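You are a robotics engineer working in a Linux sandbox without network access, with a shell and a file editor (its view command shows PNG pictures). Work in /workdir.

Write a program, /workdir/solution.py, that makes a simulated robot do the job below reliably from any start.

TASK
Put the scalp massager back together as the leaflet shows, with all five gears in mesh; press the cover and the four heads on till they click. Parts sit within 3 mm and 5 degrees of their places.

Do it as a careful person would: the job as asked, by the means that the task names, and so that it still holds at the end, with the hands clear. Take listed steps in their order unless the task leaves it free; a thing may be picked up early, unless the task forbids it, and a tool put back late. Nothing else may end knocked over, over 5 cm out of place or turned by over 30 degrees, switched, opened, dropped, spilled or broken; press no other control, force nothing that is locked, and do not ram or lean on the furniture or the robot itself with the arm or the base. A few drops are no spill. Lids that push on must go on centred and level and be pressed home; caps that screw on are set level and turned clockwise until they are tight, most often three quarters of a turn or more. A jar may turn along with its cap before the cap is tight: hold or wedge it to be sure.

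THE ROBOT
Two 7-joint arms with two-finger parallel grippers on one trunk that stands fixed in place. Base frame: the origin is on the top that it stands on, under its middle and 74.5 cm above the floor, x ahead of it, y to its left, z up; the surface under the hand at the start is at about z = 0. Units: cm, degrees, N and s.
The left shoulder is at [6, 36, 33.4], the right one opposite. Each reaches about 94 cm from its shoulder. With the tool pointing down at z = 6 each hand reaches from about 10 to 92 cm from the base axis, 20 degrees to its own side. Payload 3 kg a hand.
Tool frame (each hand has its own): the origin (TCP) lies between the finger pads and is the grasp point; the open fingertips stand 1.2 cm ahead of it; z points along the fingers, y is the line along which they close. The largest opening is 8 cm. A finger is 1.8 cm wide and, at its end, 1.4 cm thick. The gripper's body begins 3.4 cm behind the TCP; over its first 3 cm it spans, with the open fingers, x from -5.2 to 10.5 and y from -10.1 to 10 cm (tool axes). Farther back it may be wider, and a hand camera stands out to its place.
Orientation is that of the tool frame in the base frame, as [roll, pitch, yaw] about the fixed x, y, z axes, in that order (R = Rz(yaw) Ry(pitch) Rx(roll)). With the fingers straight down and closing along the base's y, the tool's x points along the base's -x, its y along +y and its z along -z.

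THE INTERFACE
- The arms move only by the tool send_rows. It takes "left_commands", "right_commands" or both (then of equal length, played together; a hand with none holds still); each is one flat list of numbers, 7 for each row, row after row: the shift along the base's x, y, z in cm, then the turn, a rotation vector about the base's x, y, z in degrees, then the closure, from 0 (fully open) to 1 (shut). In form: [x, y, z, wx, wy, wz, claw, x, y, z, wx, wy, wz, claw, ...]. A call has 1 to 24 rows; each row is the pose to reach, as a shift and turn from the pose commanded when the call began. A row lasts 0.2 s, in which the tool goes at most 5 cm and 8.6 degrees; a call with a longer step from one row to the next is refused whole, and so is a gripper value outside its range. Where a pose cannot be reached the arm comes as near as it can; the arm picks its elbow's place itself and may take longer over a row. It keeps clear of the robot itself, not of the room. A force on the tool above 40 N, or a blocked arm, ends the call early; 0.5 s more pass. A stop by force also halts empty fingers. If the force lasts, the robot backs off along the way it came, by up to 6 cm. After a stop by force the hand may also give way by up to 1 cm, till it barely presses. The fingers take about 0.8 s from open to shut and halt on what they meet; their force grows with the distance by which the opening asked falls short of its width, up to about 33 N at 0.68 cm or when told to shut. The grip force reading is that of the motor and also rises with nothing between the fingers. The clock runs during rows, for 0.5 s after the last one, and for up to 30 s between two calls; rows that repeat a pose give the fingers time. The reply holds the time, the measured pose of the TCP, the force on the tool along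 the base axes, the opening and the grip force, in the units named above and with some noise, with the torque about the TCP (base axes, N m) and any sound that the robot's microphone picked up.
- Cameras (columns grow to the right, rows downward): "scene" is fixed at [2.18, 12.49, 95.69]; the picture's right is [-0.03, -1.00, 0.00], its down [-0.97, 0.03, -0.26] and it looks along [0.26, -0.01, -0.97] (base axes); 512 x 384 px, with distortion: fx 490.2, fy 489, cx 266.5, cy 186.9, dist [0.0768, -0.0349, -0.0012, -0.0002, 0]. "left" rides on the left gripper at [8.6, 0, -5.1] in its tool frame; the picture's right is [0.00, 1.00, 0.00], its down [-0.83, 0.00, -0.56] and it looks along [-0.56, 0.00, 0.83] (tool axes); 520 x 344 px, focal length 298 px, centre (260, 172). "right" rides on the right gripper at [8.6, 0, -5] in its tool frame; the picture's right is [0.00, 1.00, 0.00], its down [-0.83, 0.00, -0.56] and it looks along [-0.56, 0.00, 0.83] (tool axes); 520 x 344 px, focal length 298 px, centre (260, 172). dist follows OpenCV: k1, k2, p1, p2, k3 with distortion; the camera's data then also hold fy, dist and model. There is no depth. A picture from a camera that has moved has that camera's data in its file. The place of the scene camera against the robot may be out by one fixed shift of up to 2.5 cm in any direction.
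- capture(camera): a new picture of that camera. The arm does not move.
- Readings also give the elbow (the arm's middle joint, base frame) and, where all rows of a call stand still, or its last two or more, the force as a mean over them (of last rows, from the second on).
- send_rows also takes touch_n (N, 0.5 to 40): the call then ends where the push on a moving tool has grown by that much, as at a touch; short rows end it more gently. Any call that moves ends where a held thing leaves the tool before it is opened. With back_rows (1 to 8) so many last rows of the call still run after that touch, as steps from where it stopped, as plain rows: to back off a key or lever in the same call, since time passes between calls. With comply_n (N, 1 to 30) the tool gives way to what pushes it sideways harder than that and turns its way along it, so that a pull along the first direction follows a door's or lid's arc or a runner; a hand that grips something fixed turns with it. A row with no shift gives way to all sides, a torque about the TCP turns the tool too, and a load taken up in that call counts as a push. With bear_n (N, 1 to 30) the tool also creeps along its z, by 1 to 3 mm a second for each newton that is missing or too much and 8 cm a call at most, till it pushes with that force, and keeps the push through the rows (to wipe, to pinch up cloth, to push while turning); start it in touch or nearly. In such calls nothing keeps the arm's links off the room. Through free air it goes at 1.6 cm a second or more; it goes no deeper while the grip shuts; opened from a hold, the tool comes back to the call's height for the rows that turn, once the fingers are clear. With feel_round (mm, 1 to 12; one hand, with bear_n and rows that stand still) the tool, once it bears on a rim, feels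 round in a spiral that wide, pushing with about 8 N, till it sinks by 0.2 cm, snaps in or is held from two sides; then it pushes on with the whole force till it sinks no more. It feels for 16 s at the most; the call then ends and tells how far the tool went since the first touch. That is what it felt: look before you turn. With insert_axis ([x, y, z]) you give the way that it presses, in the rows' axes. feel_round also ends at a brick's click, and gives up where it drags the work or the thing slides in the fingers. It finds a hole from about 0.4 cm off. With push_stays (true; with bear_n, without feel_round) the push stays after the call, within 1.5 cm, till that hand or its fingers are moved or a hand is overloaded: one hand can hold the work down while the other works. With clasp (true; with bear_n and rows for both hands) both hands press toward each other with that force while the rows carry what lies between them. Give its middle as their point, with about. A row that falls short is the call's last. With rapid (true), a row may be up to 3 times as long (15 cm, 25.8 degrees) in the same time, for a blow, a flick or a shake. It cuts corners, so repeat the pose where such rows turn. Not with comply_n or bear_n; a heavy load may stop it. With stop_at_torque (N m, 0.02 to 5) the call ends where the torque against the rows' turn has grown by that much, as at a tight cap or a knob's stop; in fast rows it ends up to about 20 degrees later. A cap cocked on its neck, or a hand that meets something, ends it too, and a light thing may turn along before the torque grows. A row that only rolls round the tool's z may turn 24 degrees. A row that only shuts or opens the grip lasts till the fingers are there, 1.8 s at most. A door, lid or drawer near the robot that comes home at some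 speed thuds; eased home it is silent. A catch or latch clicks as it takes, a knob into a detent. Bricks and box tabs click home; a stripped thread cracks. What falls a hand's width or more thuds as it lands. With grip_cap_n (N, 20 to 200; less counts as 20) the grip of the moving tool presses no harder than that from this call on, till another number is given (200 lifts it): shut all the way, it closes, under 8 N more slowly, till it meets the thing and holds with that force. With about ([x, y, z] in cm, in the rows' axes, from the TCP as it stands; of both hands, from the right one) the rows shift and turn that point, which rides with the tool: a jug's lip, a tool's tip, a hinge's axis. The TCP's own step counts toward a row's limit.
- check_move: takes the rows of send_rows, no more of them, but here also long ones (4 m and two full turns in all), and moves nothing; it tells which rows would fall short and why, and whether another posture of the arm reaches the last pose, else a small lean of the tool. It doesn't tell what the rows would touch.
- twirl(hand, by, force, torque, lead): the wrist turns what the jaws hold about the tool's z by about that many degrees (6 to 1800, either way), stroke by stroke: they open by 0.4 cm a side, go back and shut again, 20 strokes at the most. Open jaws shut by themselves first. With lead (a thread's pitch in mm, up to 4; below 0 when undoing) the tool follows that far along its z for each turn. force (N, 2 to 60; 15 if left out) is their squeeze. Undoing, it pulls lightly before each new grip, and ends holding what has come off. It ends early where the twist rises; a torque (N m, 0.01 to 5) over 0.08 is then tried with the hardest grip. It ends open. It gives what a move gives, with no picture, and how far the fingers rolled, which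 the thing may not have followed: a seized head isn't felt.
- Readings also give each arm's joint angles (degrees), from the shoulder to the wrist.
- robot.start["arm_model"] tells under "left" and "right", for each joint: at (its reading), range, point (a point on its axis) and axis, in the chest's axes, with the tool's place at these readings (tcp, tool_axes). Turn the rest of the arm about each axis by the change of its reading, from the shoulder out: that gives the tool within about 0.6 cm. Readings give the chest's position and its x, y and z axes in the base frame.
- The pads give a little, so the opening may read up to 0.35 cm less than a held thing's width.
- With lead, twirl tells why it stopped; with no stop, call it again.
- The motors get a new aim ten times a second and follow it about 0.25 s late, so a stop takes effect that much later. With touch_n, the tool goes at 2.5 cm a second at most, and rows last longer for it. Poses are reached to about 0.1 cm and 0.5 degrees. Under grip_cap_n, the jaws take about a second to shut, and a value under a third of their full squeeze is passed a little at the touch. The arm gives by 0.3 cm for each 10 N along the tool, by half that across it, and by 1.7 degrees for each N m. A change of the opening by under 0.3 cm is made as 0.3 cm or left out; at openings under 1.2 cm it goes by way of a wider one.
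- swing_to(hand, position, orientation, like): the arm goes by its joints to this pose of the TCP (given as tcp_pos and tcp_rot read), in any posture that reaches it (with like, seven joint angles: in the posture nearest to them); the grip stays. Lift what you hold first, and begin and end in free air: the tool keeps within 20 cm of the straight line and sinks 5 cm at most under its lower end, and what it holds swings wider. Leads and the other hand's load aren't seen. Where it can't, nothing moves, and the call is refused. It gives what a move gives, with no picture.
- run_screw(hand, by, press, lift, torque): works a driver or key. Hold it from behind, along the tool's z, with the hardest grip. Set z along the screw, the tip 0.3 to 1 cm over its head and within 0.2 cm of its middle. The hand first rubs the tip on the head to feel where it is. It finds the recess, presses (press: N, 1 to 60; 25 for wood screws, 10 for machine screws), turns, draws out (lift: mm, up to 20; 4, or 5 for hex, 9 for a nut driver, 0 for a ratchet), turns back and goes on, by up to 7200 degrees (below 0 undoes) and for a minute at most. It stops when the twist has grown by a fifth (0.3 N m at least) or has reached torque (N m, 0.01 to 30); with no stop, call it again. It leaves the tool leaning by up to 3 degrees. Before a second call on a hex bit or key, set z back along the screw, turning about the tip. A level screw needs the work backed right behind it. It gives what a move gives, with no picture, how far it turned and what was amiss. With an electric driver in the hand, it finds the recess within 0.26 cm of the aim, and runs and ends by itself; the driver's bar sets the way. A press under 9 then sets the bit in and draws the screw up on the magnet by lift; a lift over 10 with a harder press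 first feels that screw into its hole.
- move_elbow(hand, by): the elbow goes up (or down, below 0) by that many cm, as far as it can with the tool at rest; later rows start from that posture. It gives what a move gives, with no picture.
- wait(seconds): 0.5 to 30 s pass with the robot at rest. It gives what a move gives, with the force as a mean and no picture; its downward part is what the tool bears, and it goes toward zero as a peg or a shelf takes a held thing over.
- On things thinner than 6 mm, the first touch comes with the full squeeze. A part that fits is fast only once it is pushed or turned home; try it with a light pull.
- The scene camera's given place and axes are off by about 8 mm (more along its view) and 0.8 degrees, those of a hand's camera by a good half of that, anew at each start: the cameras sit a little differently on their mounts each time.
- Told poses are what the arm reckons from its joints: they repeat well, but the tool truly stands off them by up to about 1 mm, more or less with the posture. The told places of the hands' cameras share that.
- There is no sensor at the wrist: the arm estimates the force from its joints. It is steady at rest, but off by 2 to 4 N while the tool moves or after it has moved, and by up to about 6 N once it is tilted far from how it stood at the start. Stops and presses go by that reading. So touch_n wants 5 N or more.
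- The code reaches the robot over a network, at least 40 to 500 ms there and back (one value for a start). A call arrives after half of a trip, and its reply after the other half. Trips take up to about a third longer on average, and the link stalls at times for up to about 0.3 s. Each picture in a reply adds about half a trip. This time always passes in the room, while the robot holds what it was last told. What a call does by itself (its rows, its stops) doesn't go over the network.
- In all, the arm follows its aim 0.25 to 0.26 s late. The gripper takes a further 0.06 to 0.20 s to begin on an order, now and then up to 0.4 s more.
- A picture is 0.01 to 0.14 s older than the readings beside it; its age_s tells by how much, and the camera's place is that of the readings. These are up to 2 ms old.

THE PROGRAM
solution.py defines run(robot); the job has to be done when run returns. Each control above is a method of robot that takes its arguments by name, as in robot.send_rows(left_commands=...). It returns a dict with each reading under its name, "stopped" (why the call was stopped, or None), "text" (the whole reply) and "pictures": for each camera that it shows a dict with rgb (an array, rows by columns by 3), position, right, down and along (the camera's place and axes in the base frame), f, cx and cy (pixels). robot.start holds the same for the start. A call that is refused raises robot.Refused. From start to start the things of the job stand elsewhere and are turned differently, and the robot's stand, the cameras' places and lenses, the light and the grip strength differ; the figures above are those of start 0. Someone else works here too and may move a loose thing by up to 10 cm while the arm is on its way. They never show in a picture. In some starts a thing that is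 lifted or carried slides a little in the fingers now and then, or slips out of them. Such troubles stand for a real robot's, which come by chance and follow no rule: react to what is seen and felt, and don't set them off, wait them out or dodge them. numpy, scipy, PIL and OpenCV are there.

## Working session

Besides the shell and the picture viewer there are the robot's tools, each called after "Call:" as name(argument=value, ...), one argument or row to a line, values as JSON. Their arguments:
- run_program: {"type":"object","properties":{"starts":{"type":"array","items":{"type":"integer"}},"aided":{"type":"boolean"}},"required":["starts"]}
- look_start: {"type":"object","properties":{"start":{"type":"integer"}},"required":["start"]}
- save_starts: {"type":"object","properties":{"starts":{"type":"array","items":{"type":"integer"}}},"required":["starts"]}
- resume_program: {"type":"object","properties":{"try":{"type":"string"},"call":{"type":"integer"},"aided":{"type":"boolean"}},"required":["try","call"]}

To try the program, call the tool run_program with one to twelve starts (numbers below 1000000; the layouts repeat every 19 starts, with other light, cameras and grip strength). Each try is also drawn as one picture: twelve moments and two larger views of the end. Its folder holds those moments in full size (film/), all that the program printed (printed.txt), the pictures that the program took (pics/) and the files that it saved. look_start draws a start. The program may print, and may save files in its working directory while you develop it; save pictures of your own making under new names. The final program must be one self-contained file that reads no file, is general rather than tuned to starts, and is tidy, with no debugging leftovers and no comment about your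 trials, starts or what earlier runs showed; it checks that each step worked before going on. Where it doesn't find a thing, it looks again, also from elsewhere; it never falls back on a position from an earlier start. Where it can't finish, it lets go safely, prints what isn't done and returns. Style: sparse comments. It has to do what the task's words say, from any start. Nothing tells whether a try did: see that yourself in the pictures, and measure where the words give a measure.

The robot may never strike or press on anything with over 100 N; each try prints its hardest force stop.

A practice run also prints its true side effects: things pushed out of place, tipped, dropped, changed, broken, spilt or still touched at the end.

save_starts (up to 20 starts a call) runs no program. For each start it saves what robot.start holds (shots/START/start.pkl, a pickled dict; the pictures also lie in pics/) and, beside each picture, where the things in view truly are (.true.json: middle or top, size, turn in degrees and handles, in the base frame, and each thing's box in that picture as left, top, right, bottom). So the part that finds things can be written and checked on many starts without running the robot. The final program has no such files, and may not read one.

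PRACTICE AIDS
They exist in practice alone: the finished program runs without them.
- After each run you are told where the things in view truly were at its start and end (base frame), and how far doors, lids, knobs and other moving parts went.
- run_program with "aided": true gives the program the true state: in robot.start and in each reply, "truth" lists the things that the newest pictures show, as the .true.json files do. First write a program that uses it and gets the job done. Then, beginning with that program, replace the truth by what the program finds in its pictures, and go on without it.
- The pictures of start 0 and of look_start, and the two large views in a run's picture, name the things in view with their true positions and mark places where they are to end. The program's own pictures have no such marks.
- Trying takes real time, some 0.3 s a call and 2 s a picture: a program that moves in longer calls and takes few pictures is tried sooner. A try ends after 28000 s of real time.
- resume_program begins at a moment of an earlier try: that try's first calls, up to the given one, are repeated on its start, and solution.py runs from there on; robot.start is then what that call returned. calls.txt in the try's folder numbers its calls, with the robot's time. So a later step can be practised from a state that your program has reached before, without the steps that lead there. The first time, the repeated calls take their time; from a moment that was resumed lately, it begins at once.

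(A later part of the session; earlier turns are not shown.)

```bash
cd /workdir && cat core.py
```

```text
"""Assembles the scalp massager: motor gear, four shaft gears, cover, four heads. Units: cm, degrees, N."""
from dataclasses import dataclass
from functools import cached_property, lru_cache
from itertools import product

import cv2
import numpy as np
from scipy import fft
from scipy.optimize import least_squares
from scipy.spatial import ConvexHull
from scipy.spatial.transform import Rotation

BOARD = 0.95     # top of the work board
RIM = 5.28       # heights over the housing's foot
FLOOR = 3.53
PIN_TIP = 4.64
PITCH = 3.25     # from the middle pin to the others
TRAVEL = 13.0    # the TCP's height on its way
LEVEL = (1, 1, 0, 0, 0, 10)   # freedom of a fit: shifts, then turns
FREE = (0.5, 0.5, 0.5, 10, 10, 10)
UP = np.array([0.0, 0.0, 1.0])
DOWN = np.diag([-1.0, 1.0, -1.0, 1.0])


# ---------------------------------------------------------------- poses

def pose(x=0.0, y=0.0, z=0.0, yaw=0.0):
    c, s = np.cos(np.radians(yaw)), np.sin(np.radians(yaw))
    return np.array([[c, -s, 0, x], [s, c, 0, y], [0, 0, 1, z], [0, 0, 0, 1]], float)


def rigid(shift, turn):
    T = pose(*shift)
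    T[:3, :3] = Rotation.from_rotvec(turn, degrees=True).as_matrix()
    return T


def apply(T, points):
    return points @ T[:3, :3].T + T[:3, 3]


inv = np.linalg.inv
norm = np.linalg.norm


def yaw_of(T):
    return np.degrees(np.arctan2(T[1, 0] - T[0, 1], T[0, 0] + T[1, 1]))


def turn_of(T):
    return Rotation.from_matrix(T[:3, :3]).as_rotvec(degrees=True)


def distance(A, B):
    return norm(A[:3, 3] - B[:3, 3])


def tilt_of(T):
    return np.degrees(np.arccos(np.clip(T[2, 2], -1, 1)))


def wrap(angle, period=360):
    return (angle + period / 2) % period - period / 2


def unit(vector):
    return vector / norm(vector)


def swing(a, b, pivot=np.zeros(3)):
    """The shortest turn about the pivot that takes direction a to b."""
    axis = np.cross(a, b)
    return rigid(pivot, axis / (norm(axis) + 1e-12) * np.degrees(np.arctan2(norm(axis), np.dot(a, b)))) @ pose(*-pivot)


def heading(yaw):
    return pose(yaw=yaw)[:3, 0]


def pitched(angle):
    return rigid([0, 0, 0], [0, angle, 0])


def upright(position, yaw, lean=0):
    """Tool pose with the fingers down and the camera looking along yaw; a lean raises the camera's side."""
    return pose(*position, yaw) @ pitched(lean) @ DOWN


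# ---------------------------------------------------------------- shapes

class Solid:
    """A convex body that knows its outline and what it hides."""

    def __init__(self, points):
        hull = ConvexHull(points)
        faces = hull.equations
        self.planes = np.unique(faces.round(6), axis=0)
        edges = np.array([(corners[k - 1], corners[k - 2], i, j)
                          for i, (corners, beside) in enumerate(zip(hull.simplices, hull.neighbors))
                          for k, j in enumerate(beside) if i < j])
        self.ends = points[edges[:, :2]]
        self.faces = faces[edges[:, 2:]]
        self.sharp = (self.faces[:, 0, :3] * self.faces[:, 1, :3]).sum(1) < 0.2
        self.middle = points.mean(0)
        self.radius = norm(points - self.middle, axis=1).max()

    def outline(self, eye):
        front = self.faces @ np.append(eye, 1) > 0
        return self.ends[(front[:, 0] != front[:, 1]) | (front.all(1) & self.sharp)]

    def hides(self, points, eye, grow):
        rays = points - eye
        near = norm(np.cross(rays, self.middle - eye), axis=1) < (self.radius + 0.5) * norm(rays, axis=1)
        a = points[near] @ self.planes[:, :3].T + self.planes[:, 3] - grow
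        b = self.planes @ np.append(eye, 1) - grow
        t = a / (a - b + 1e-12)
        enter = np.where((a > 0) & (b <= 0), t, 0).max(1)
        leave = np.where((a <= 0) & (b > 0), t, 1).min(1)
        near[near] = (enter < leave) & ~((a > 0) & (b > 0)).any(1)
        return near


class Shape:
    """Convex bodies together with closed lines drawn on them."""

    def __init__(self, clouds, loops=()):
        self.clouds, self.loops = list(clouds), list(loops)
        self.solids = [Solid(c) for c in self.clouds]

    @cached_property
    def points(self):
        """Points all over its edges."""
        ends = np.vstack([solid.ends for solid in self.solids])
        points = np.vstack([ends[:, 0], ends[:, 1], ends.mean(1)])
        return points[np.unique((points / 0.25).round(), axis=0, return_index=True)[1]]

    def hides(self, points, eye, grow):
        hidden = np.zeros(len(points), bool)
        for solid in self.solids:
            hidden[~hidden] = solid.hides(points[~hidden], eye, grow)
        return hidden

    def gap(self, points):
        """How far the nearest point keeps from it; below zero inside."""
        return min((points @ s.planes[:, :3].T + s.planes[:, 3]).max(1).min(initial=9) for s in self.solids)

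    def contour(self, eye, spacing):
        ends = np.vstack([s.outline(eye) for s in self.solids]
                         + [np.stack([p, np.roll(p, -1, 0)], 1) for p in self.loops])
        along = ends[:, 1] - ends[:, 0]
        length = norm(along, axis=1)
        total = np.cumsum(length)
        at = np.arange(spacing / 2, total[-1], spacing)
        i = np.searchsorted(total, at)
        tangents = along[i] / length[i, None]
        points = ends[i, 1] - tangents * (total[i] - at)[:, None]
        seen = ~self.hides(points, eye, -0.01)
        return points[seen], tangents[seen]


def ring(radius, z, x=0.0, y=0.0, n=32, power=2):
    t = np.arange(n) * 2 * np.pi / n
    r = radius / (np.abs(np.cos(t)) ** power + np.abs(np.sin(t)) ** power) ** (1 / power)
    return np.stack([x + r * np.cos(t), y + r * np.sin(t), np.full(n, float(z))], 1)


def lathe(profile, **where):
    return np.vstack([ring(r, z, **where) for r, z in profile])


def around(points, n):
    return [apply(pose(yaw=360 * k / n), np.array(points, float)) for k in range(n)]


def box(xs, ys, zs):
    return np.array([[x, y, z] for x in xs for y in ys for z in zs], float)


CORNER = PITCH / np.sqrt(2)
TOOTH = np.vstack([box([x], [-w, w], [0.16, 0.49]) for x, w in ((1.2, 0.2), (1.55, 0.16), (1.8, 0.07))]
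                  + [box([1.2, 1.7], [0], [0.03, 0.62])])
WHEEL = [lathe([(1.35, 0), (1.35, 0.65)])] + around(TOOTH, 12)
STEM = [lathe([(0.65, 0.65), (0.65, 2.32), (0.57, 2.4)]), lathe([(0.4, 2.4), (0.4, 3.33), (0.28, 3.45)])]
PRONG = lathe([(0.41, 1.4), (0.325, 2.49), (0.28, 2.69), (0.163, 2.836), (0.03, 2.89)], x=0.8, n=20)
PLATE = np.vstack(around([[2.575, 2.575, z] + 2.5 * heading(a) for a in range(0, 91, 18) for z in (0, 0.32)], 4))
SHELL = lathe([(4.5, 0), (4.93, 0.65), (5.2, 5.18), (5.1, RIM)], n=80, power=4)
MOUTH = ring(4.7, RIM + 0.001, n=80, power=4)

MOTOR_GEAR = Shape(WHEEL + [lathe([(0.7, 0.65), (0.7, 1.55), (0.62, 1.63)])])
SHAFT_GEAR = Shape(WHEEL + STEM)
HEAD = Shape([lathe([(1.26, 0), (1.306, 0.05), (1.26, 1.4)])] + around(PRONG, 4))
COVER = Shape([PLATE, lathe([(0.94, 0.32), (0.94, 1.68), (0.82, 1.8)])], around(ring(0.75, 0.325, CORNER, CORNER), 4))
LID = Shape([c + [0, 0, RIM] for c in COVER.clouds], [c + [0, 0, RIM] for c in COVER.loops])
HOUSING = Shape([SHELL], [MOUTH])
CLOSED = Shape([SHELL, *LID.clouds], LID.loops)
OPENING = Shape([], [MOUTH])
WALL = Shape(np.vstack([ring(r, z, n=24, power=4)[[k - 1, k]] for r in (4.7, 5.2) for z in (0, RIM)]) for k in range(24))


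SIDES = np.vstack([ring(r, z, n=96, power=4) for r, z in ((5, 2), (5.1, 3), (5.15, 4), (5.2, 5.2), (4.7, RIM), (4.7, 4.4))])
DECK = box(np.linspace(-4.2, 4.2, 22), np.linspace(-4.2, 4.2, 22), [0])
PINS = np.vstack([ring(0.3, PIN_TIP, n=6), *around(ring(0.3, PIN_TIP, CORNER, CORNER, 6), 4)])

PALM = [box([-3, 3], [-10, 10], [-3.4, -12]), box([-5.2, 10.5], [-2.5, 2.5], [-3.4, -12])]
WRIST = lathe([(7, -12), (7, -20), (7, -30)], n=8)


def fingers(width):
    half = width / 2
    tip = box([-0.9, 0.9], [half, half + 1.4], [-0.8, 1.2])
    root = np.vstack([box([-0.9, 0.9], [half + 0.5, half + 1.4], [-0.8]), box([-1.1, 1.1], [half + 1.2, half + 2.8], [-3.4])])
    return around(tip, 2) + around(root, 2)


@lru_cache
def gripper(width):
    return Shape(fingers(width) + PALM)


@dataclass(frozen=True, eq=False)
class Kind:
    name: str
    shape: Shape
    colour: str
    match: float        # least score of a sighting
    period: float       # its symmetry about its axis
    radius: float
    height: float
    holds: tuple = ()   # heights on its axis where the fingers can take it, with its width there
    grasp: float = 0    # height of the TCP over its foot when it is taken to be fitted
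    entry: float = 0    # how far over its seat it meets its pin or peg
    catch: float = 0    # how far over its seat its catch begins

    @property
    def width(self):
        return self.holds[0][1]


BODY = Kind("housing", HOUSING, "teal", 0.5, 90, 6.0, RIM)
MOTOR = Kind("motor gear", MOTOR_GEAR, "yellow", 0.22, 30, 1.8, 1.63, ((1.3, 1.4), (0.33, 3.6)), 2.03, 1.11)
SHAFT = Kind("shaft gear", SHAFT_GEAR, "white", 0.22, 30, 1.8, 3.45, ((1.75, 1.3), (2.3, 1.3), (3.3, 0.8), (0.33, 3.6)), 2.55, 1.11)
TOP = Kind("cover", COVER, "white", 0.55, 90, 6.0, 1.8, ((1.4, 1.88),), 1.72, 1.72, 0.2)
PRONGS = Kind("head", HEAD, "pink", 0.35, 90, 1.35, 2.89, ((0.9, 2.62), (1.5, 2.62), (2.3, 2.35)), 1.6, 1.07, 0.6)


# ---------------------------------------------------------------- pictures

def sample(image, uv, method=cv2.INTER_LINEAR):
    uv = uv.astype(np.float32)
    return cv2.remap(image, uv[..., 0], uv[..., 1], method, borderMode=cv2.BORDER_CONSTANT)


def told_pose(picture):
    T = pose(*picture["position"])
    T[:3, :3] = Rotation.from_matrix(np.array([picture[k] for k in ("right", "down", "along")]).T).as_matrix()
    return T


class View:
    """One picture with its camera; finds known shapes in it by their edges."""

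    def __init__(self, picture, correction=np.eye(4)):
        self.rgb = np.ascontiguousarray(picture["rgb"], np.uint8)
        self.told = told_pose(picture)
        self.correct(correction)
        self.focal = np.array([picture["f"], picture.get("fy") or picture["f"]])
        self.centre = np.array([picture["cx"], picture["cy"]]) - 0.5
        dist = picture.get("dist")
        self.dist = None if dist is None else np.array(dist, float)
        self.blockers = []
        self.light = cv2.GaussianBlur((self.rgb.astype(np.float32) / 255) ** 2.2, (0, 0), 0.7)
        level = cv2.GaussianBlur(self.light, (0, 0), 2.5)
        level = level + level.mean(2, keepdims=True) + 0.03
        gx, gy = (cv2.Sobel(self.light, -1, *d, ksize=1) / level for d in ((1, 0), (0, 1)))
        tensor = np.dstack([(gx * gx - gy * gy).sum(2), (2 * gx * gy).sum(2), (gx * gx + gy * gy).sum(2)])
        tensor = cv2.GaussianBlur(tensor, (0, 0), 0.7)
        self.grain = tensor[..., :2] / (tensor[..., 2:] + 0.005 + 2 * np.median(tensor[..., 2]))

    def correct(self, correction):
        self.camera = self.told @ correction
        self.eye = self.camera[:3, 3]

    def project(self, points):
        q = (points - self.eye) @ self.camera[:3, :3]
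        xy = q[..., :2] / np.maximum(q[..., 2:], 0.1)
        if self.dist is not None:
            r2 = np.minimum((xy * xy).sum(-1, keepdims=True), 1.0)
            xy = xy * (1 + r2 * (self.dist[0] + r2 * (self.dist[1] + r2 * self.dist[4])))
        return xy * self.focal + self.centre

    def inside(self, uv, margin=4):
        return ((uv >= margin) & (uv < np.array(self.rgb.shape[1::-1]) - margin)).all(-1)

    def hidden(self, points, blockers=()):
        hidden = np.zeros(len(points), bool)
        for shape, T in [*self.blockers, *blockers]:
            hidden |= shape.hides(apply(inv(T), points), apply(inv(T), self.eye), 0.08)
        return hidden

    def pixel(self, point):
        """Size of a pixel at that point."""
        return max((point - self.eye) @ self.camera[:3, 2], 1.0) / self.focal[0]

    def normals(self, points, tangents):
        along = self.project(points + 0.01 * tangents) - self.project(points)
        length = norm(along, axis=1)
        return along[:, ::-1] * [1, -1] / (length[:, None] + 1e-12), length > 0.3 * np.median(length)

    def contour(self, shape, T, blockers=(), spacing=2.0):
        """Visible contour points and their normals in the picture; none if too little shows."""
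        points, tangents = shape.contour(apply(inv(T), self.eye), spacing * self.pixel(T[:3, 3]))
        points = apply(T, points)
        normals, clear = self.normals(points, tangents @ T[:3, :3].T)
        seen = self.inside(self.project(points)) & ~self.hidden(points, blockers)
        keep = seen & clear & (seen.sum() > max(20, 0.15 * len(seen)))
        return points[keep], normals[keep]

    def agreement(self, points, normals):
        """How well the picture's edges run along the contour: near 0 by chance, 1 at best."""
        doubled = np.stack([normals[:, 0] ** 2 - normals[:, 1] ** 2, 2 * normals[:, 0] * normals[:, 1]], 1)
        return (sample(self.grain, self.project(points)) * doubled).sum(-1).mean(-1)

    def search(self, shape, starts, span, blockers=()):
        """The best match among the start poses, each shifted sideways by up to span."""
        best, found = -1.0, starts[0]
        step = max(1.5 * self.pixel(found[:3, 3]), span / 24)
        ticks = np.arange(-int(span / step), int(span / step) + 1) * step
        shifts = box(ticks, ticks, [0])
        for T in starts:
            points, normals = self.contour(shape, T, blockers)
            if len(points):
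                few = slice(None, None, 1 + len(points) // 200)
                scores = self.agreement(points[few] + shifts[:, None], normals[few])
                if scores.max() > best:
                    best, found = scores.max(), pose(*shifts[scores.argmax()]) @ T
        return found

    def fresh_grain(self, known, blur):
        """The picture's edges without the outlines of known things."""
        fresh = np.ones(self.rgb.shape[:2], np.float32)
        for shape, T in known:
            points, _ = self.contour(shape, T, [other for other in known if other[1] is not T], 1.0)
            u, v = self.project(points).round().astype(int).T
            fresh[v, u] = 0
        return cv2.GaussianBlur(self.grain * cv2.erode(fresh, np.ones((2, 2)))[..., None], (0, 0), blur)

    def sweep(self, kind, point, span, known):
        """Rough matches, in any attitude, for a part with its middle within span of the point."""
        step = max(1.0, kind.radius / self.pixel(point) / 26)
        cell = step * self.pixel(point)
        size = fft.next_fast_len(int(2 * (span + 1.4 * kind.radius) / cell) + 8)
        ticks = np.arange(size) - size // 2
        grid, centre = np.dstack(np.meshgrid(ticks, ticks)), self.project(point)
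        patch = centre + step * grid
        tint, levels = self.tint(kind)
        allowed = (sample(tint, patch) > levels[0]) & (np.abs(grid).max(2) * cell <= span)
        if allowed.sum() < 30:
            return []
        spectrum = fft.fft2(sample(self.fresh_grain(known, 0.8 * step), patch).view(np.complex64)[..., 0])
        ray = unit(point - self.eye)
        rolls = [rigid(point, roll * ray) @ pose(*-point) for roll in range(0, 360, 12)]
        places, matches = patch[allowed], []
        for pitch, spin in product(range(6, 180, 12), range(0, kind.period, 15)):
            T = pose(*point) @ swing(UP, -ray) @ pitched(pitch) @ pose(z=-kind.height / 2, yaw=spin)
            local, tangents = kind.shape.contour(apply(inv(T), self.eye), 2 * cell)
            for R in rolls @ T:
                points = apply(R, local)
                normals, _ = self.normals(points, tangents @ R[:3, :3].T)
                u, v = ((self.project(points) - centre) / step).round().astype(int).T % size
                stencil = np.zeros((size, size), np.complex64)
                stencil[v, u] = (normals @ [1, 1j]) ** 2 / len(points)
                scores = fft.ifft2(spectrum * fft.fft2(stencil).conj()).real[allowed]
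                matches.append((scores.max(), places[scores.argmax()], R))
        matches.sort(key=lambda match: -match[0])
        return [(score, swing(ray, self.ground(uv, 0) - self.eye, self.eye) @ R) for score, uv, R in matches[:30]]

    def edges(self, points, normals, reach):
        """For each point, the nearby edge along its normal and that edge's weight."""
        offsets = np.arange(-reach - 1, reach + 1.01, 0.5)
        uv = self.project(points)
        line = uv[:, None] + offsets[:, None] * normals[:, None]
        aside = (normals[:, ::-1] * [0.8, -0.8])[:, None]
        profile = sum(sample(self.light, line + k * aside, cv2.INTER_CUBIC) for k in (-1, 0, 1)) / 3
        level = profile.mean(1, keepdims=True)
        slope = norm((profile[:, 2:] - profile[:, :-2]) / (level + level.mean(2, keepdims=True) + 0.03), axis=2)
        a, b, c = slope[:, :-2], slope[:, 1:-1], slope[:, 2:]
        offsets = offsets[2:-2]
        peak = (b >= a) & (b > c)
        pick = np.arange(len(uv)), (peak * b * np.exp(-(offsets / reach) ** 2)).argmax(1)
        a, b, c = a[pick], b[pick], c[pick]
        offset = offsets[pick[1]] + 0.25 * np.clip((a - c) / (a - 2 * b + c - 1e-9), -1, 1)
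        return uv + offset[:, None] * normals, peak[pick] * b ** 2 / (b ** 2 + 0.06 ** 2)

    def locate(self, shape, T, span, period=0, blockers=(), slack=LEVEL):
        """Finds a shape near T, turned about its axis by anything within the period."""
        turns = np.arange(-period / 2, period / 2, 5 if period < 90 else 7.5) if period else [0]
        T = self.search(shape, [T @ pose(yaw=a) for a in turns], span, blockers)
        return refine([self], shape, T, slack, blockers)

    def ground(self, uv, z):
        ray = self.camera[:3, :3] @ np.append((uv - self.centre) / self.focal, 1)
        return self.eye + ray * (z - self.eye[2]) / min(ray[2], -0.05)

    def tint(self, kind):
        """How much each pixel has of the kind's colour, and a range of levels at which to cut that."""
        rgb = cv2.GaussianBlur(self.rgb.astype(np.float32), (0, 0), 1.2)
        h, w = rgb.shape[:2]
        r, g, b = cv2.split(rgb / np.median(rgb[h // 6:-h // 6, w // 6:-w // 6], axis=(0, 1)).astype(np.float32))
        if kind.colour == "white":
            return np.minimum(np.minimum(r, g), b), np.geomspace(0.55, 2.5, 27)
        excess = {"teal": np.minimum(g, b) - r, "yellow": np.minimum(r, g) - b, "pink": r - g - np.maximum(g - b, 0)}
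        return excess[kind.colour] / (r + g + b + 0.25), np.arange(0.05, 0.36, 0.025)

    def blobs(self, kind, z):
        """Places where a patch of about the kind's colour and size lies at that height."""
        tint, levels = self.tint(kind)
        found = []
        for level in levels:
            _, _, boxes, _ = cv2.connectedComponentsWithStats((tint > level).astype(np.uint8))
            for left, top, w, h, area in boxes[1:][boxes[1:, 4] > 60]:
                point = self.ground(np.array([left + w / 2, top + h / 2]), z + kind.height / 2)
                size = np.array([w, h]) * self.pixel(point) / (2 * kind.radius)
                if 0.6 < size.max() < 1.7 and size.min() > 0.3 and area > 0.15 * w * h:
                    found.append(point[:2])
        places = []
        while found:
            near = norm(np.array(found)[:, None] - found, axis=2) < 0.6 * kind.radius
            group = near[near.sum(1).argmax()]
            if group.sum() > 1:
                places.append(np.median(np.array(found)[group], axis=0))
            found = [p for p, taken in zip(found, group) if not taken]
        return places

    def white_wall(self, frame, blockers):
        """Where, going along the frame's x, the surface ends at something white: the leaflet's foot."""
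        ahead = np.arange(7, 40, 0.25)
        points = apply(frame, box(ahead, np.linspace(-14, 14, 29), [0]))
        white = sample(self.rgb, self.project(points)[None])[0].min(1)
        white = np.ma.masked_array(white, self.hidden(points, blockers)).reshape(len(ahead), -1)
        level = np.log(np.ma.median(white, axis=1).filled(255) + 20)
        rise = level[4:] - level[:-4]
        return frame @ pose(ahead[np.argmax(rise > min(0.15, 0.8 * rise.max())) + 3])


def refine(views, shape, start, slack, blockers=(), coarse=1.0):
    """Fits a pose to the edges and scores it. slack: how far it may shift along and turn about its own axes."""
    slack = np.maximum(slack, 1e-4)

    def moved(x):
        return start @ rigid(x[:3], x[3:])

    def contours(x):
        found = [(view, *view.contour(shape, moved(x), blockers)) for view in views]
        return [contour for contour in found if len(contour[1])]

    def misfit(x):
        return np.concatenate([((view.project(apply(moved(x), local)) - targets) * normals).sum(1)
                               for view, local, normals, targets, _ in seen])

    x = np.zeros(6)
    for reach in (3.5 * coarse, 2.5 * coarse, 1.5 * coarse, 1.5):
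        seen = [(view, apply(inv(moved(x)), points), normals, *view.edges(points, normals, reach))
                for view, points, normals in contours(x)]
        if not seen:
            return start, 0.0
        weights = np.concatenate([contour[-1] for contour in seen])
        slopes = (np.stack([misfit(x + d) for d in 1e-3 * np.eye(6)], 1) - misfit(x)[:, None]) / 1e-3
        for _ in range(4):
            r = misfit(x)
            w = 0.5 * weights / (1 + (r / (0.3 * reach)) ** 2)
            x = x - np.linalg.solve(slopes.T * w @ slopes + np.diag(slack ** -2.0), slopes.T @ (w * r) + x / slack ** 2)
    scores = np.array([(view.agreement(points[None], normals)[0], len(points)) for view, points, normals in contours(x)])
    return moved(x), float(np.average(scores[:, 0], weights=scores[:, 1])) if len(scores) else 0.0


def resolve(view, views, kind, T, blockers):
    """Takes a rough match in one view to the pose that suits all views."""
    if kind.radius > 3:
        T, _ = refine([view], kind.shape, T, FREE, blockers, coarse=4)
    T, _ = view.locate(kind.shape, T, 0.2, min(kind.period, 30), blockers, FREE)
    shifts = np.arange(-2.5, 2.5, 0.06)[:, None] * unit(T[:3, 3] - view.eye)
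    support = np.zeros(len(shifts))
    for other in views:
        points, normals = other.contour(kind.shape, T, blockers)
        if other is not view and len(points):
            support += other.agreement(points + shifts[:, None], normals) * len(points)
    T, _ = refine(views, kind.shape, pose(*shifts[support.argmax()]) @ T, FREE, blockers)
    return refine(views, kind.shape, T, FREE, blockers)


def find_stray(views, kind, tiles, known):
    """A part that lies anyhow within one of the tiles (middle, span), or None."""
    def apart(T, shape, P):
        return shape is not kind.shape or distance(T, P) > 0.8 or T[:3, 2] @ P[:3, 2] < 0.93

    def possible(T):
        low = apply(T, kind.shape.points)[:, 2].min()
        return low > -0.4 and all(distance(T, P) > 0.8 for shape, P in known if shape is kind.shape)

    results = []
    for view in views:
        rough = [match for point, span in tiles if view.inside(view.project(point))
                 for match in view.sweep(kind, point, span, known)]
        taken = []
        for _, T in sorted(rough, key=lambda match: -match[0]):
            if len(taken) < 10 and all(apart(T, *other) for other in known + taken):
                taken.append((kind.shape, T))
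                results.append(resolve(view, views, kind, T, known))
    for _ in range(2):
        results = sorted((r for r in results if possible(r[0])), key=lambda r: -r[1])[:4]
        results += [resolve(view, views, kind, T, known) for T, _ in results for view in views]
    T, score = max((r for r in results if possible(r[0])), key=lambda r: r[1], default=(None, 0))
    log('   stray', kind.name, T is not None and (vec(T), round(tilt_of(T))), round(score, 2), [round(r[1], 2) for r in results[:4]])  #DBG
    return T if score > np.clip(kind.match + 0.08, 0, 0.45) else None


def calibrate(views, shape, housing):
    """The camera's true place on the hand, from views of the housing from several sides."""
    x = np.array([0, 0, 0, 0, 0, 0, housing[0, 3], housing[1, 3], yaw_of(housing)], float)
    seen = []
    for view, T in views:
        points, normals = view.contour(shape, T, spacing=4)
        seen.append((view, apply(inv(T), points), normals, *view.edges(points, normals, 2.0)))

    def misfit(x):
        rows = [x[:6] / 0.5]
        for view, local, normals, targets, weights in seen:
            view.correct(rigid(x[:3], x[3:6]))
            uv = view.project(apply(pose(x[6], x[7], housing[2, 3], x[8]), local))
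            rows.append(weights * ((uv - targets) * normals).sum(1))
        return np.concatenate(rows)

    for scale in (5.0, 0.5):
        result = least_squares(misfit, x, loss="soft_l1", f_scale=scale)
        x = result.x
    return rigid(x[:3], x[3:6]), pose(x[6], x[7], housing[2, 3], x[8]), np.percentile(np.abs(result.fun), 70)
```

```bash
cd /workdir && cat hand.py dbg.py build.sh an.py
```

```text
# ---------------------------------------------------------------- arms

class Setback(Exception):
    """A step that went wrong and may be tried again."""


class Hand:
    def __init__(self, robot, side):
        self.robot, self.side = robot, side
        self.sign = 1 if side == "left" else -1
        self.reading = robot.start
        self.mount = inv(self.tool) @ told_pose(robot.start["pictures"][side])
        self.correction = None
        self.aim = self.tool
        self.closure = 0.0
        self.kind = None      # what it holds
        self.held = None      # the pose of that in the tool's frame
        self.snapped = False

    def get(self, name):
        return self.reading[f"{self.side}_{name}"]

    @property
    def tool(self):
        T = pose(*self.get("tcp_pos"))
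        T[:3, :3] = Rotation.from_euler("xyz", self.get("tcp_rot"), degrees=True).as_matrix()
        return T

    @property
    def width(self):
        return self.get("gripper_width")

    @property
    def force(self):
        return np.array(self.get("contact_force"), float)

    def yaw(self, T):
        """The yaw of a tool pose, counted within the wrist's range."""
        return wrap(yaw_of(T @ DOWN) + 105 * self.sign) - 105 * self.sign

    def turns_to(self, T):
        return -35 < -self.sign * self.yaw(T) < 230

    def command(self, rows):
        return {f"{self.side}_commands": [float(v) for row in rows for v in (*row, self.closure)]}

    def reaches(self, *poses):
        rows = []
        for T in poses:
            turn = turn_of(T @ inv(self.aim))
            ways = turn, turn - 360 * turn / (norm(turn) + 1e-9)
            swept = (self.yaw(T) - self.yaw(self.aim)) * UP
            rows.append((*(T[:3, 3] - self.aim[:3, 3]), *min(ways, key=lambda way: norm(way - swept))))
        return "short" not in self.robot.check_move(**self.command(rows))["text"]

    def send(self, poses, pushing=False, **options):
        """Runs the poses as rows; tells whether it came to the last one."""
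        rows = [(*(T[:3, 3] - self.aim[:3, 3]), *turn_of(T @ inv(self.aim))) for T in poses]
        self.reading = self.robot.send_rows(**self.command(rows), **options)
        self.snapped |= any(sound in str(self.reading.get("heard")) for sound in ("snap", "click"))
        astray = "out of reach" in self.reading["text"] or (not pushing and distance(self.tool, poses[-1]) > 0.5)
        done = not (self.reading["stopped"] or astray)
        self.aim = poses[-1] if done else self.tool
        log_send(self, poses, options, done)  #DBG
        if self.kind and self.width < 0.25:
            name, self.kind = self.kind.name, None
            raise Setback(f"the {name} slipped out of the fingers")
        return done

    def move(self, goal, speed=3.0, **options):
        """Straight to the pose, easing in and out; speed in cm per row."""
        start = self.aim
        yaws = [self.yaw(T) for T in (start, goal)]
        leans = [turn_of(pose(yaw=-a) @ T @ DOWN) for a, T in zip(yaws, (start, goal))]
        shift = goal[:3, 3] - start[:3, 3]
        rows = max(norm(shift) / speed, (abs(yaws[1] - yaws[0]) + norm(leans[1] - leans[0])) / 8)
        weights = np.ones(int(np.ceil(rows)) + 1)
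        weights[[0, -1]] = 0.5
        poses = [pose(*(start[:3, 3] + k * shift), yaws[0] + k * (yaws[1] - yaws[0]))
                 @ rigid([0, 0, 0], leans[0] + k * (leans[1] - leans[0])) @ DOWN
                 for k in [*np.cumsum(weights) / weights.sum(), 1.0]]
        return all(self.send(call, **options) for call in np.array_split(np.array(poses), (len(poses) + 23) // 24))

    def go(self, goal, speed=3.0, **options):
        if not self.move(goal, speed, **options):
            raise Setback(f"the {self.side} hand was held up on its way")

    def rise(self, z):
        for _ in range(3):
            if self.tool[2, 3] < z - 0.5:
                self.move(pose(z=z - self.aim[2, 3]) @ self.aim, 2.0)

    def travel(self, goal):
        self.rise(min(TRAVEL, goal[2, 3]))
        self.go(goal)

    def grip(self, width):
        self.kind = None
        self.closure = 1 - width / 8
        self.send([self.aim] * 3, pushing=True)

    def look(self):
        picture = self.robot.capture(camera=self.side)["pictures"][self.side]
        view = View(picture, np.eye(4) if self.correction is None else self.correction)
        view.tool = view.told @ inv(self.mount)
        view.blockers = [(Shape(fingers(self.width)), view.tool)]
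        log_view(self, view)  #DBG
        return view




import pickle, sys
np.set_printoptions(suppress=True, linewidth=220, precision=2)
_log = open('log.txt', 'w'); _n = [0, 0]
def vec(T): return np.round(np.r_[T[:3, 3], turn_of(T)], 2)
def log(*a):
    _print(*a, file=_log); _log.flush()
_print = print
def print(*a):
    _print(*a); log('!!!', *a)
def log_send(h, poses, options, done):
    odd = [l[:130] for l in h.reading['text'].split('\n') if l.startswith(('heard', 'stopped')) or 'out of reach' in l]
    odd = [l for l in odd if 'as much as was asked' not in l]
    if odd or (not done and 'pushing' not in options and 'touch_n' not in options) or (not done and options.get('touch_n') == 8):
        log('   >', h.side, h.reading['clock'], 'at', h.tool[:3, 3], 'for', poses[-1][:3, 3], 'w', h.width, odd)
def log_view(h, v):
    _n[0] += 1; tag = sys._getframe(2).f_code.co_name
    pickle.dump(dict(rgb=v.rgb, told=v.told, tool=v.tool, C=np.eye(4) if h.correction is None else h.correction, w=h.width,
                     kind=h.kind and h.kind.name, held=h.held), open(f'{_n[0]:03d}_{tag}.pkl', 'wb'))
    log(f'  [{_n[0]} {tag} t={h.reading["clock"]}]')
#!/bin/bash
cd /workdir
if [ "$1" = final ]; then cat core.py hand.py job.py | grep -v '#DBG' > solution.py; else cat core.py hand.py job.py dbg.py $2 > solution.py; fi
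python3 -m py_compile solution.py && wc -l solution.py
import sys,re,glob,numpy as np
def nums(s): return [float(x) for x in re.findall(r'-?\d+\.?\d*(?:e-?\d+)?',s)]
for d in sys.argv[1:]:
  for f in sorted(glob.glob(f'runs/{d}*/log.txt')):
    L=open(f).read().split('\n'); out=[]; cur='';pic='';mins={};last=None;downs=[];press=[]
    for i,l in enumerate(L):
        t=re.sub(' +',' ',l.strip())
        if t.startswith('['): pic=t; continue
        if re.match(r'(motor gear|shaft gear|cover|head) (right|left)',t): cur=t[0]; last=None; downs.append(cur+('L' if 'left' in t else ''))
        if t.startswith('!!!') and 'assembled' not in t: out.append(f'   {pic} {t}  <- {re.sub(" +"," ",L[i-1].strip())[:150]}')
        if t.startswith('>') and 'snap' not in t and 'left the tool' not in t: out.append('   '+t[:200])
        if t.startswith('cal'): out.append('   '+t)
        for key in ('found','held','housing','inspect'):
            if t.startswith(key):
                n=nums(t); k=key[:3]+cur; mins[k]=min(mins.get(k,9),n[6])
                if key=='held':
                    if last is not None and (abs((n[5]-last[5]+45)%90-45)>3 or np.abs(np.array(n[:3])-last[:3]).max()>.08) or max(abs(n[3]),abs(n[4]))>1: out.append(f'   {pic} {cur} slid {t} | was {last and last[:6]}')
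                    last=n
                if key=='inspect' and (max(map(abs,n[:3]))>.2 or abs(n[5])>3): out.append(f'   {pic} {cur} {t}')
        if t.startswith('down'): downs[-1]+=' %.2f'%nums(t)[0]
        if t.startswith('press'): downs[-1]+=' F%d'%nums(t)[2]
    print(f.split('/')[1],'|'.join(downs)); print('   min',' '.join(f'{k}{v}' for k,v in sorted(mins.items()))); print('\n'.join(out))
```

```bash
cd /workdir && ./build.sh && ls runs | tail -12
```

```text
1279 solution.py
020_start3
020_start4
020_start5
020_start6
020_start7
020_start9
021_start10
021_start11
021_start4
021_start6
021_start7
021_start9
```

Call:
run_program(
  starts=[9,2,17,5],
)

```text
start 9: the program ran to its end; ended at 839 s after 394 calls; force stops 0; side effects: none; picture: runs/022_start9/film.png
truly, at the start (base frame, cm): scalp massager middle [31.4, 15.2, 3.6], turned -84.0 degrees; motor gear middle [24.3, 26.0, 1.7], turned -77.0 degrees; shaft gear middle [32.2, 27.8, 2.7], turned -84.0 degrees; shaft gear middle [31.4, 35.3, 2.7], turned -73.0 degrees; shaft gear middle [39.6, 28.6, 2.7], turned -62.0 degrees; shaft gear middle [38.9, 36.0, 2.7], turned -51.0 degrees; gear cover middle [43.4, 0.3, 1.8], turned -80.0 degrees; massage head middle [25.7, 2.1, 2.3], turned -84.0 degrees; massage head middle [26.4, -4.9, 2.3], turned -64.0 degrees; massage head middle [32.6, 2.7, 2.3], turned -44.0 degrees; massage head middle [33.3, -4.2, 2.3], turned -24.0 degrees; leaflet middle [60.1, 18.0, 14.2], turned -84.0 degrees; work board middle [43.8, 16.4, 0.5], turned -84.0 degrees
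truly, at the end (base frame, cm): scalp massager middle [31.5, 15.4, 3.6], turned -83.0 degrees; motor gear middle [31.5, 15.4, 5.3], turned -9.0 degrees; shaft gear middle [33.5, 17.9, 6.3], turned -83.0 degrees; shaft gear middle [29.5, 12.8, 6.3], turned -85.0 degrees; shaft gear middle [29.0, 17.4, 6.3], turned -24.0 degrees; shaft gear middle [34.1, 13.4, 6.3], turned -58.0 degrees; gear cover middle [32.5, 22.1, 5.7], turned -87.0 degrees; massage head middle [25.7, 2.1, 2.3], turned -84.0 degrees; massage head middle [26.4, -4.9, 2.3], turned -64.0 degrees; massage head middle [32.6, 2.7, 2.3], turned -44.0 degrees; massage head middle [33.3, -4.2, 2.3], turned -24.0 degrees; work board middle [43.8, 16.4, 0.5], turned -84.0 degrees; leaflet middle [60.1, 18.0, 14.2], turned -84.0 degrees
Trying again: the housing is not where it was.
Trying again: the cover slipped out of the fingers.
Trying again: the cover is not where it was.
Trying again: neither hand can get at a cover.
Trying again: neither hand can get at a cover.
Trying again: neither hand can get at a cover.
Trying again: neither hand can get at a cover.
Trying again: neither hand can get at a cover.
Trying again: neither hand can get at a cover.
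Trying again: neither hand can get at a cover.
Not in place: cover, head, head, head, head

start 2: the program ran to its end; ended at 488 s after 309 calls; force stops 0; side effects: none; picture: runs/022_start2/film.png
truly, at the start (base frame, cm): scalp massager middle [34.6, 14.9, 3.6], turned -90.0 degrees; motor gear middle [28.6, 26.4, 1.7], turned -83.0 degrees; shaft gear middle [36.6, 27.4, 2.7], turned -90.0 degrees; shaft gear middle [36.5, 34.9, 2.7], turned -79.0 degrees; shaft gear middle [44.1, 27.5, 2.7], turned -68.0 degrees; shaft gear middle [44.0, 35.0, 2.7], turned -57.0 degrees; gear cover middle [45.2, -1.0, 1.8], turned -86.0 degrees; massage head middle [27.7, 2.4, 2.3], turned -90.0 degrees; massage head middle [27.7, -4.6, 2.3], turned -70.0 degrees; massage head middle [34.7, 2.4, 2.3], turned -50.0 degrees; massage head middle [34.7, -4.6, 2.3], turned -30.0 degrees; leaflet middle [63.5, 15.1, 14.2], turned -90.0 degrees; work board middle [47.1, 15.0, 0.5], turned -90.0 degrees
truly, at the end (base frame, cm): scalp massager middle [34.9, 15.1, 3.6], turned -88.0 degrees; motor gear middle [34.9, 15.1, 5.3], turned 78.0 degrees; shaft gear middle [37.1, 17.5, 6.3], turned -88.0 degrees; shaft gear middle [32.7, 12.7, 6.3], turned -91.0 degrees; shaft gear middle [32.5, 17.3, 6.3], turned -29.0 degrees; shaft gear middle [37.2, 12.9, 6.3], turned -61.0 degrees; gear cover middle [34.9, 15.1, 7.2], turned -88.0 degrees; massage head middle [32.5, 17.3, 8.4], turned 2.0 degrees; massage head middle [37.2, 13.0, 8.4], turned -88.0 degrees; massage head middle [37.1, 17.5, 8.4], turned -87.0 degrees; massage head middle [32.7, 12.7, 8.4], turned 2.0 degrees; work board middle [47.1, 15.0, 0.5], turned -90.0 degrees
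Trying again: the cover is not where it was.
The massager is assembled.

start 17: the program ran to its end; ended at 425 s after 264 calls; force stops 0; side effects: none; picture: runs/022_start17/film.png
truly, at the start (base frame, cm): scalp massager middle [32.9, 14.4, 3.6], turned -90.0 degrees; motor gear middle [26.9, 25.9, 1.7], turned -83.0 degrees; shaft gear middle [34.9, 26.9, 2.7], turned -90.0 degrees; shaft gear middle [34.9, 34.4, 2.7], turned -79.0 degrees; shaft gear middle [42.4, 26.9, 2.7], turned -68.0 degrees; shaft gear middle [42.4, 34.4, 2.7], turned -57.0 degrees; gear cover middle [43.5, -1.6, 1.8], turned -86.0 degrees; massage head middle [26.0, 1.9, 2.3], turned -90.0 degrees; massage head middle [26.0, -5.1, 2.3], turned -70.0 degrees; massage head middle [33.0, 1.9, 2.3], turned -50.0 degrees; massage head middle [33.0, -5.1, 2.3], turned -30.0 degrees; leaflet middle [61.8, 14.5, 14.2], turned -90.0 degrees; work board middle [45.4, 14.4, 0.5], turned -90.0 degrees
truly, at the end (base frame, cm): scalp massager middle [33.1, 14.7, 3.6], turned -90.0 degrees; shaft gear middle [30.8, 17.1, 6.3], turned -29.0 degrees; shaft gear middle [35.4, 12.4, 6.3], turned -59.0 degrees; gear cover middle [33.1, 14.7, 7.2], turned -90.0 degrees; massage head middle [30.8, 17.1, 8.4], turned -1.0 degrees; massage head middle [35.3, 12.4, 8.4], turned -91.0 degrees; massage head middle [35.4, 17.0, 8.4], turned -90.0 degrees; massage head middle [30.8, 12.4, 8.4], turned -2.0 degrees; work board middle [45.4, 14.5, 0.5], turned -90.0 degrees; leaflet middle [61.8, 14.5, 14.2], turned -90.0 degrees
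The massager is assembled.

start 5: the program ran to its end; ended at 502 s after 312 calls; force stops 0; side effects: none; picture: runs/022_start5/film.png
truly, at the start (base frame, cm): scalp massager middle [34.7, 14.4, 3.6], turned -91.0 degrees; motor gear middle [28.8, 26.0, 1.7], turned -84.0 degrees; shaft gear middle [36.8, 26.9, 2.7], turned -91.0 degrees; shaft gear middle [37.0, 34.4, 2.7], turned -80.0 degrees; shaft gear middle [44.3, 26.8, 2.7], turned -69.0 degrees; shaft gear middle [44.5, 34.3, 2.7], turned -58.0 degrees; gear cover middle [44.9, -1.7, 1.8], turned -87.0 degrees; massage head middle [27.5, 2.0, 2.3], turned -91.0 degrees; massage head middle [27.4, -5.0, 2.3], turned -71.0 degrees; massage head middle [34.5, 1.9, 2.3], turned -51.0 degrees; massage head middle [34.4, -5.1, 2.3], turned -31.0 degrees; leaflet middle [63.5, 14.0, 14.2], turned -91.0 degrees; work board middle [47.2, 14.2, 0.5], turned -91.0 degrees
truly, at the end (base frame, cm): scalp massager middle [34.8, 14.6, 3.6], turned -92.0 degrees; motor gear middle [34.8, 14.6, 5.3], turned 74.0 degrees; shaft gear middle [32.6, 16.9, 6.3], turned -91.0 degrees; shaft gear middle [32.5, 12.4, 6.3], turned -90.0 degrees; shaft gear middle [37.2, 16.8, 6.3], turned -33.0 degrees; shaft gear middle [37.0, 12.2, 6.3], turned -60.0 degrees; gear cover middle [34.8, 14.6, 7.2], turned -91.0 degrees; massage head middle [32.6, 16.9, 8.4], turned -1.0 degrees; massage head middle [37.0, 12.2, 8.4], turned -91.0 degrees; massage head middle [37.2, 16.8, 8.4], turned -92.0 degrees; massage head middle [32.5, 12.4, 8.4], turned -1.0 degrees; work board middle [47.2, 14.2, 0.5], turned -91.0 degrees
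Trying again: the shaft gear is not where it was.
The massager is assembled.
```

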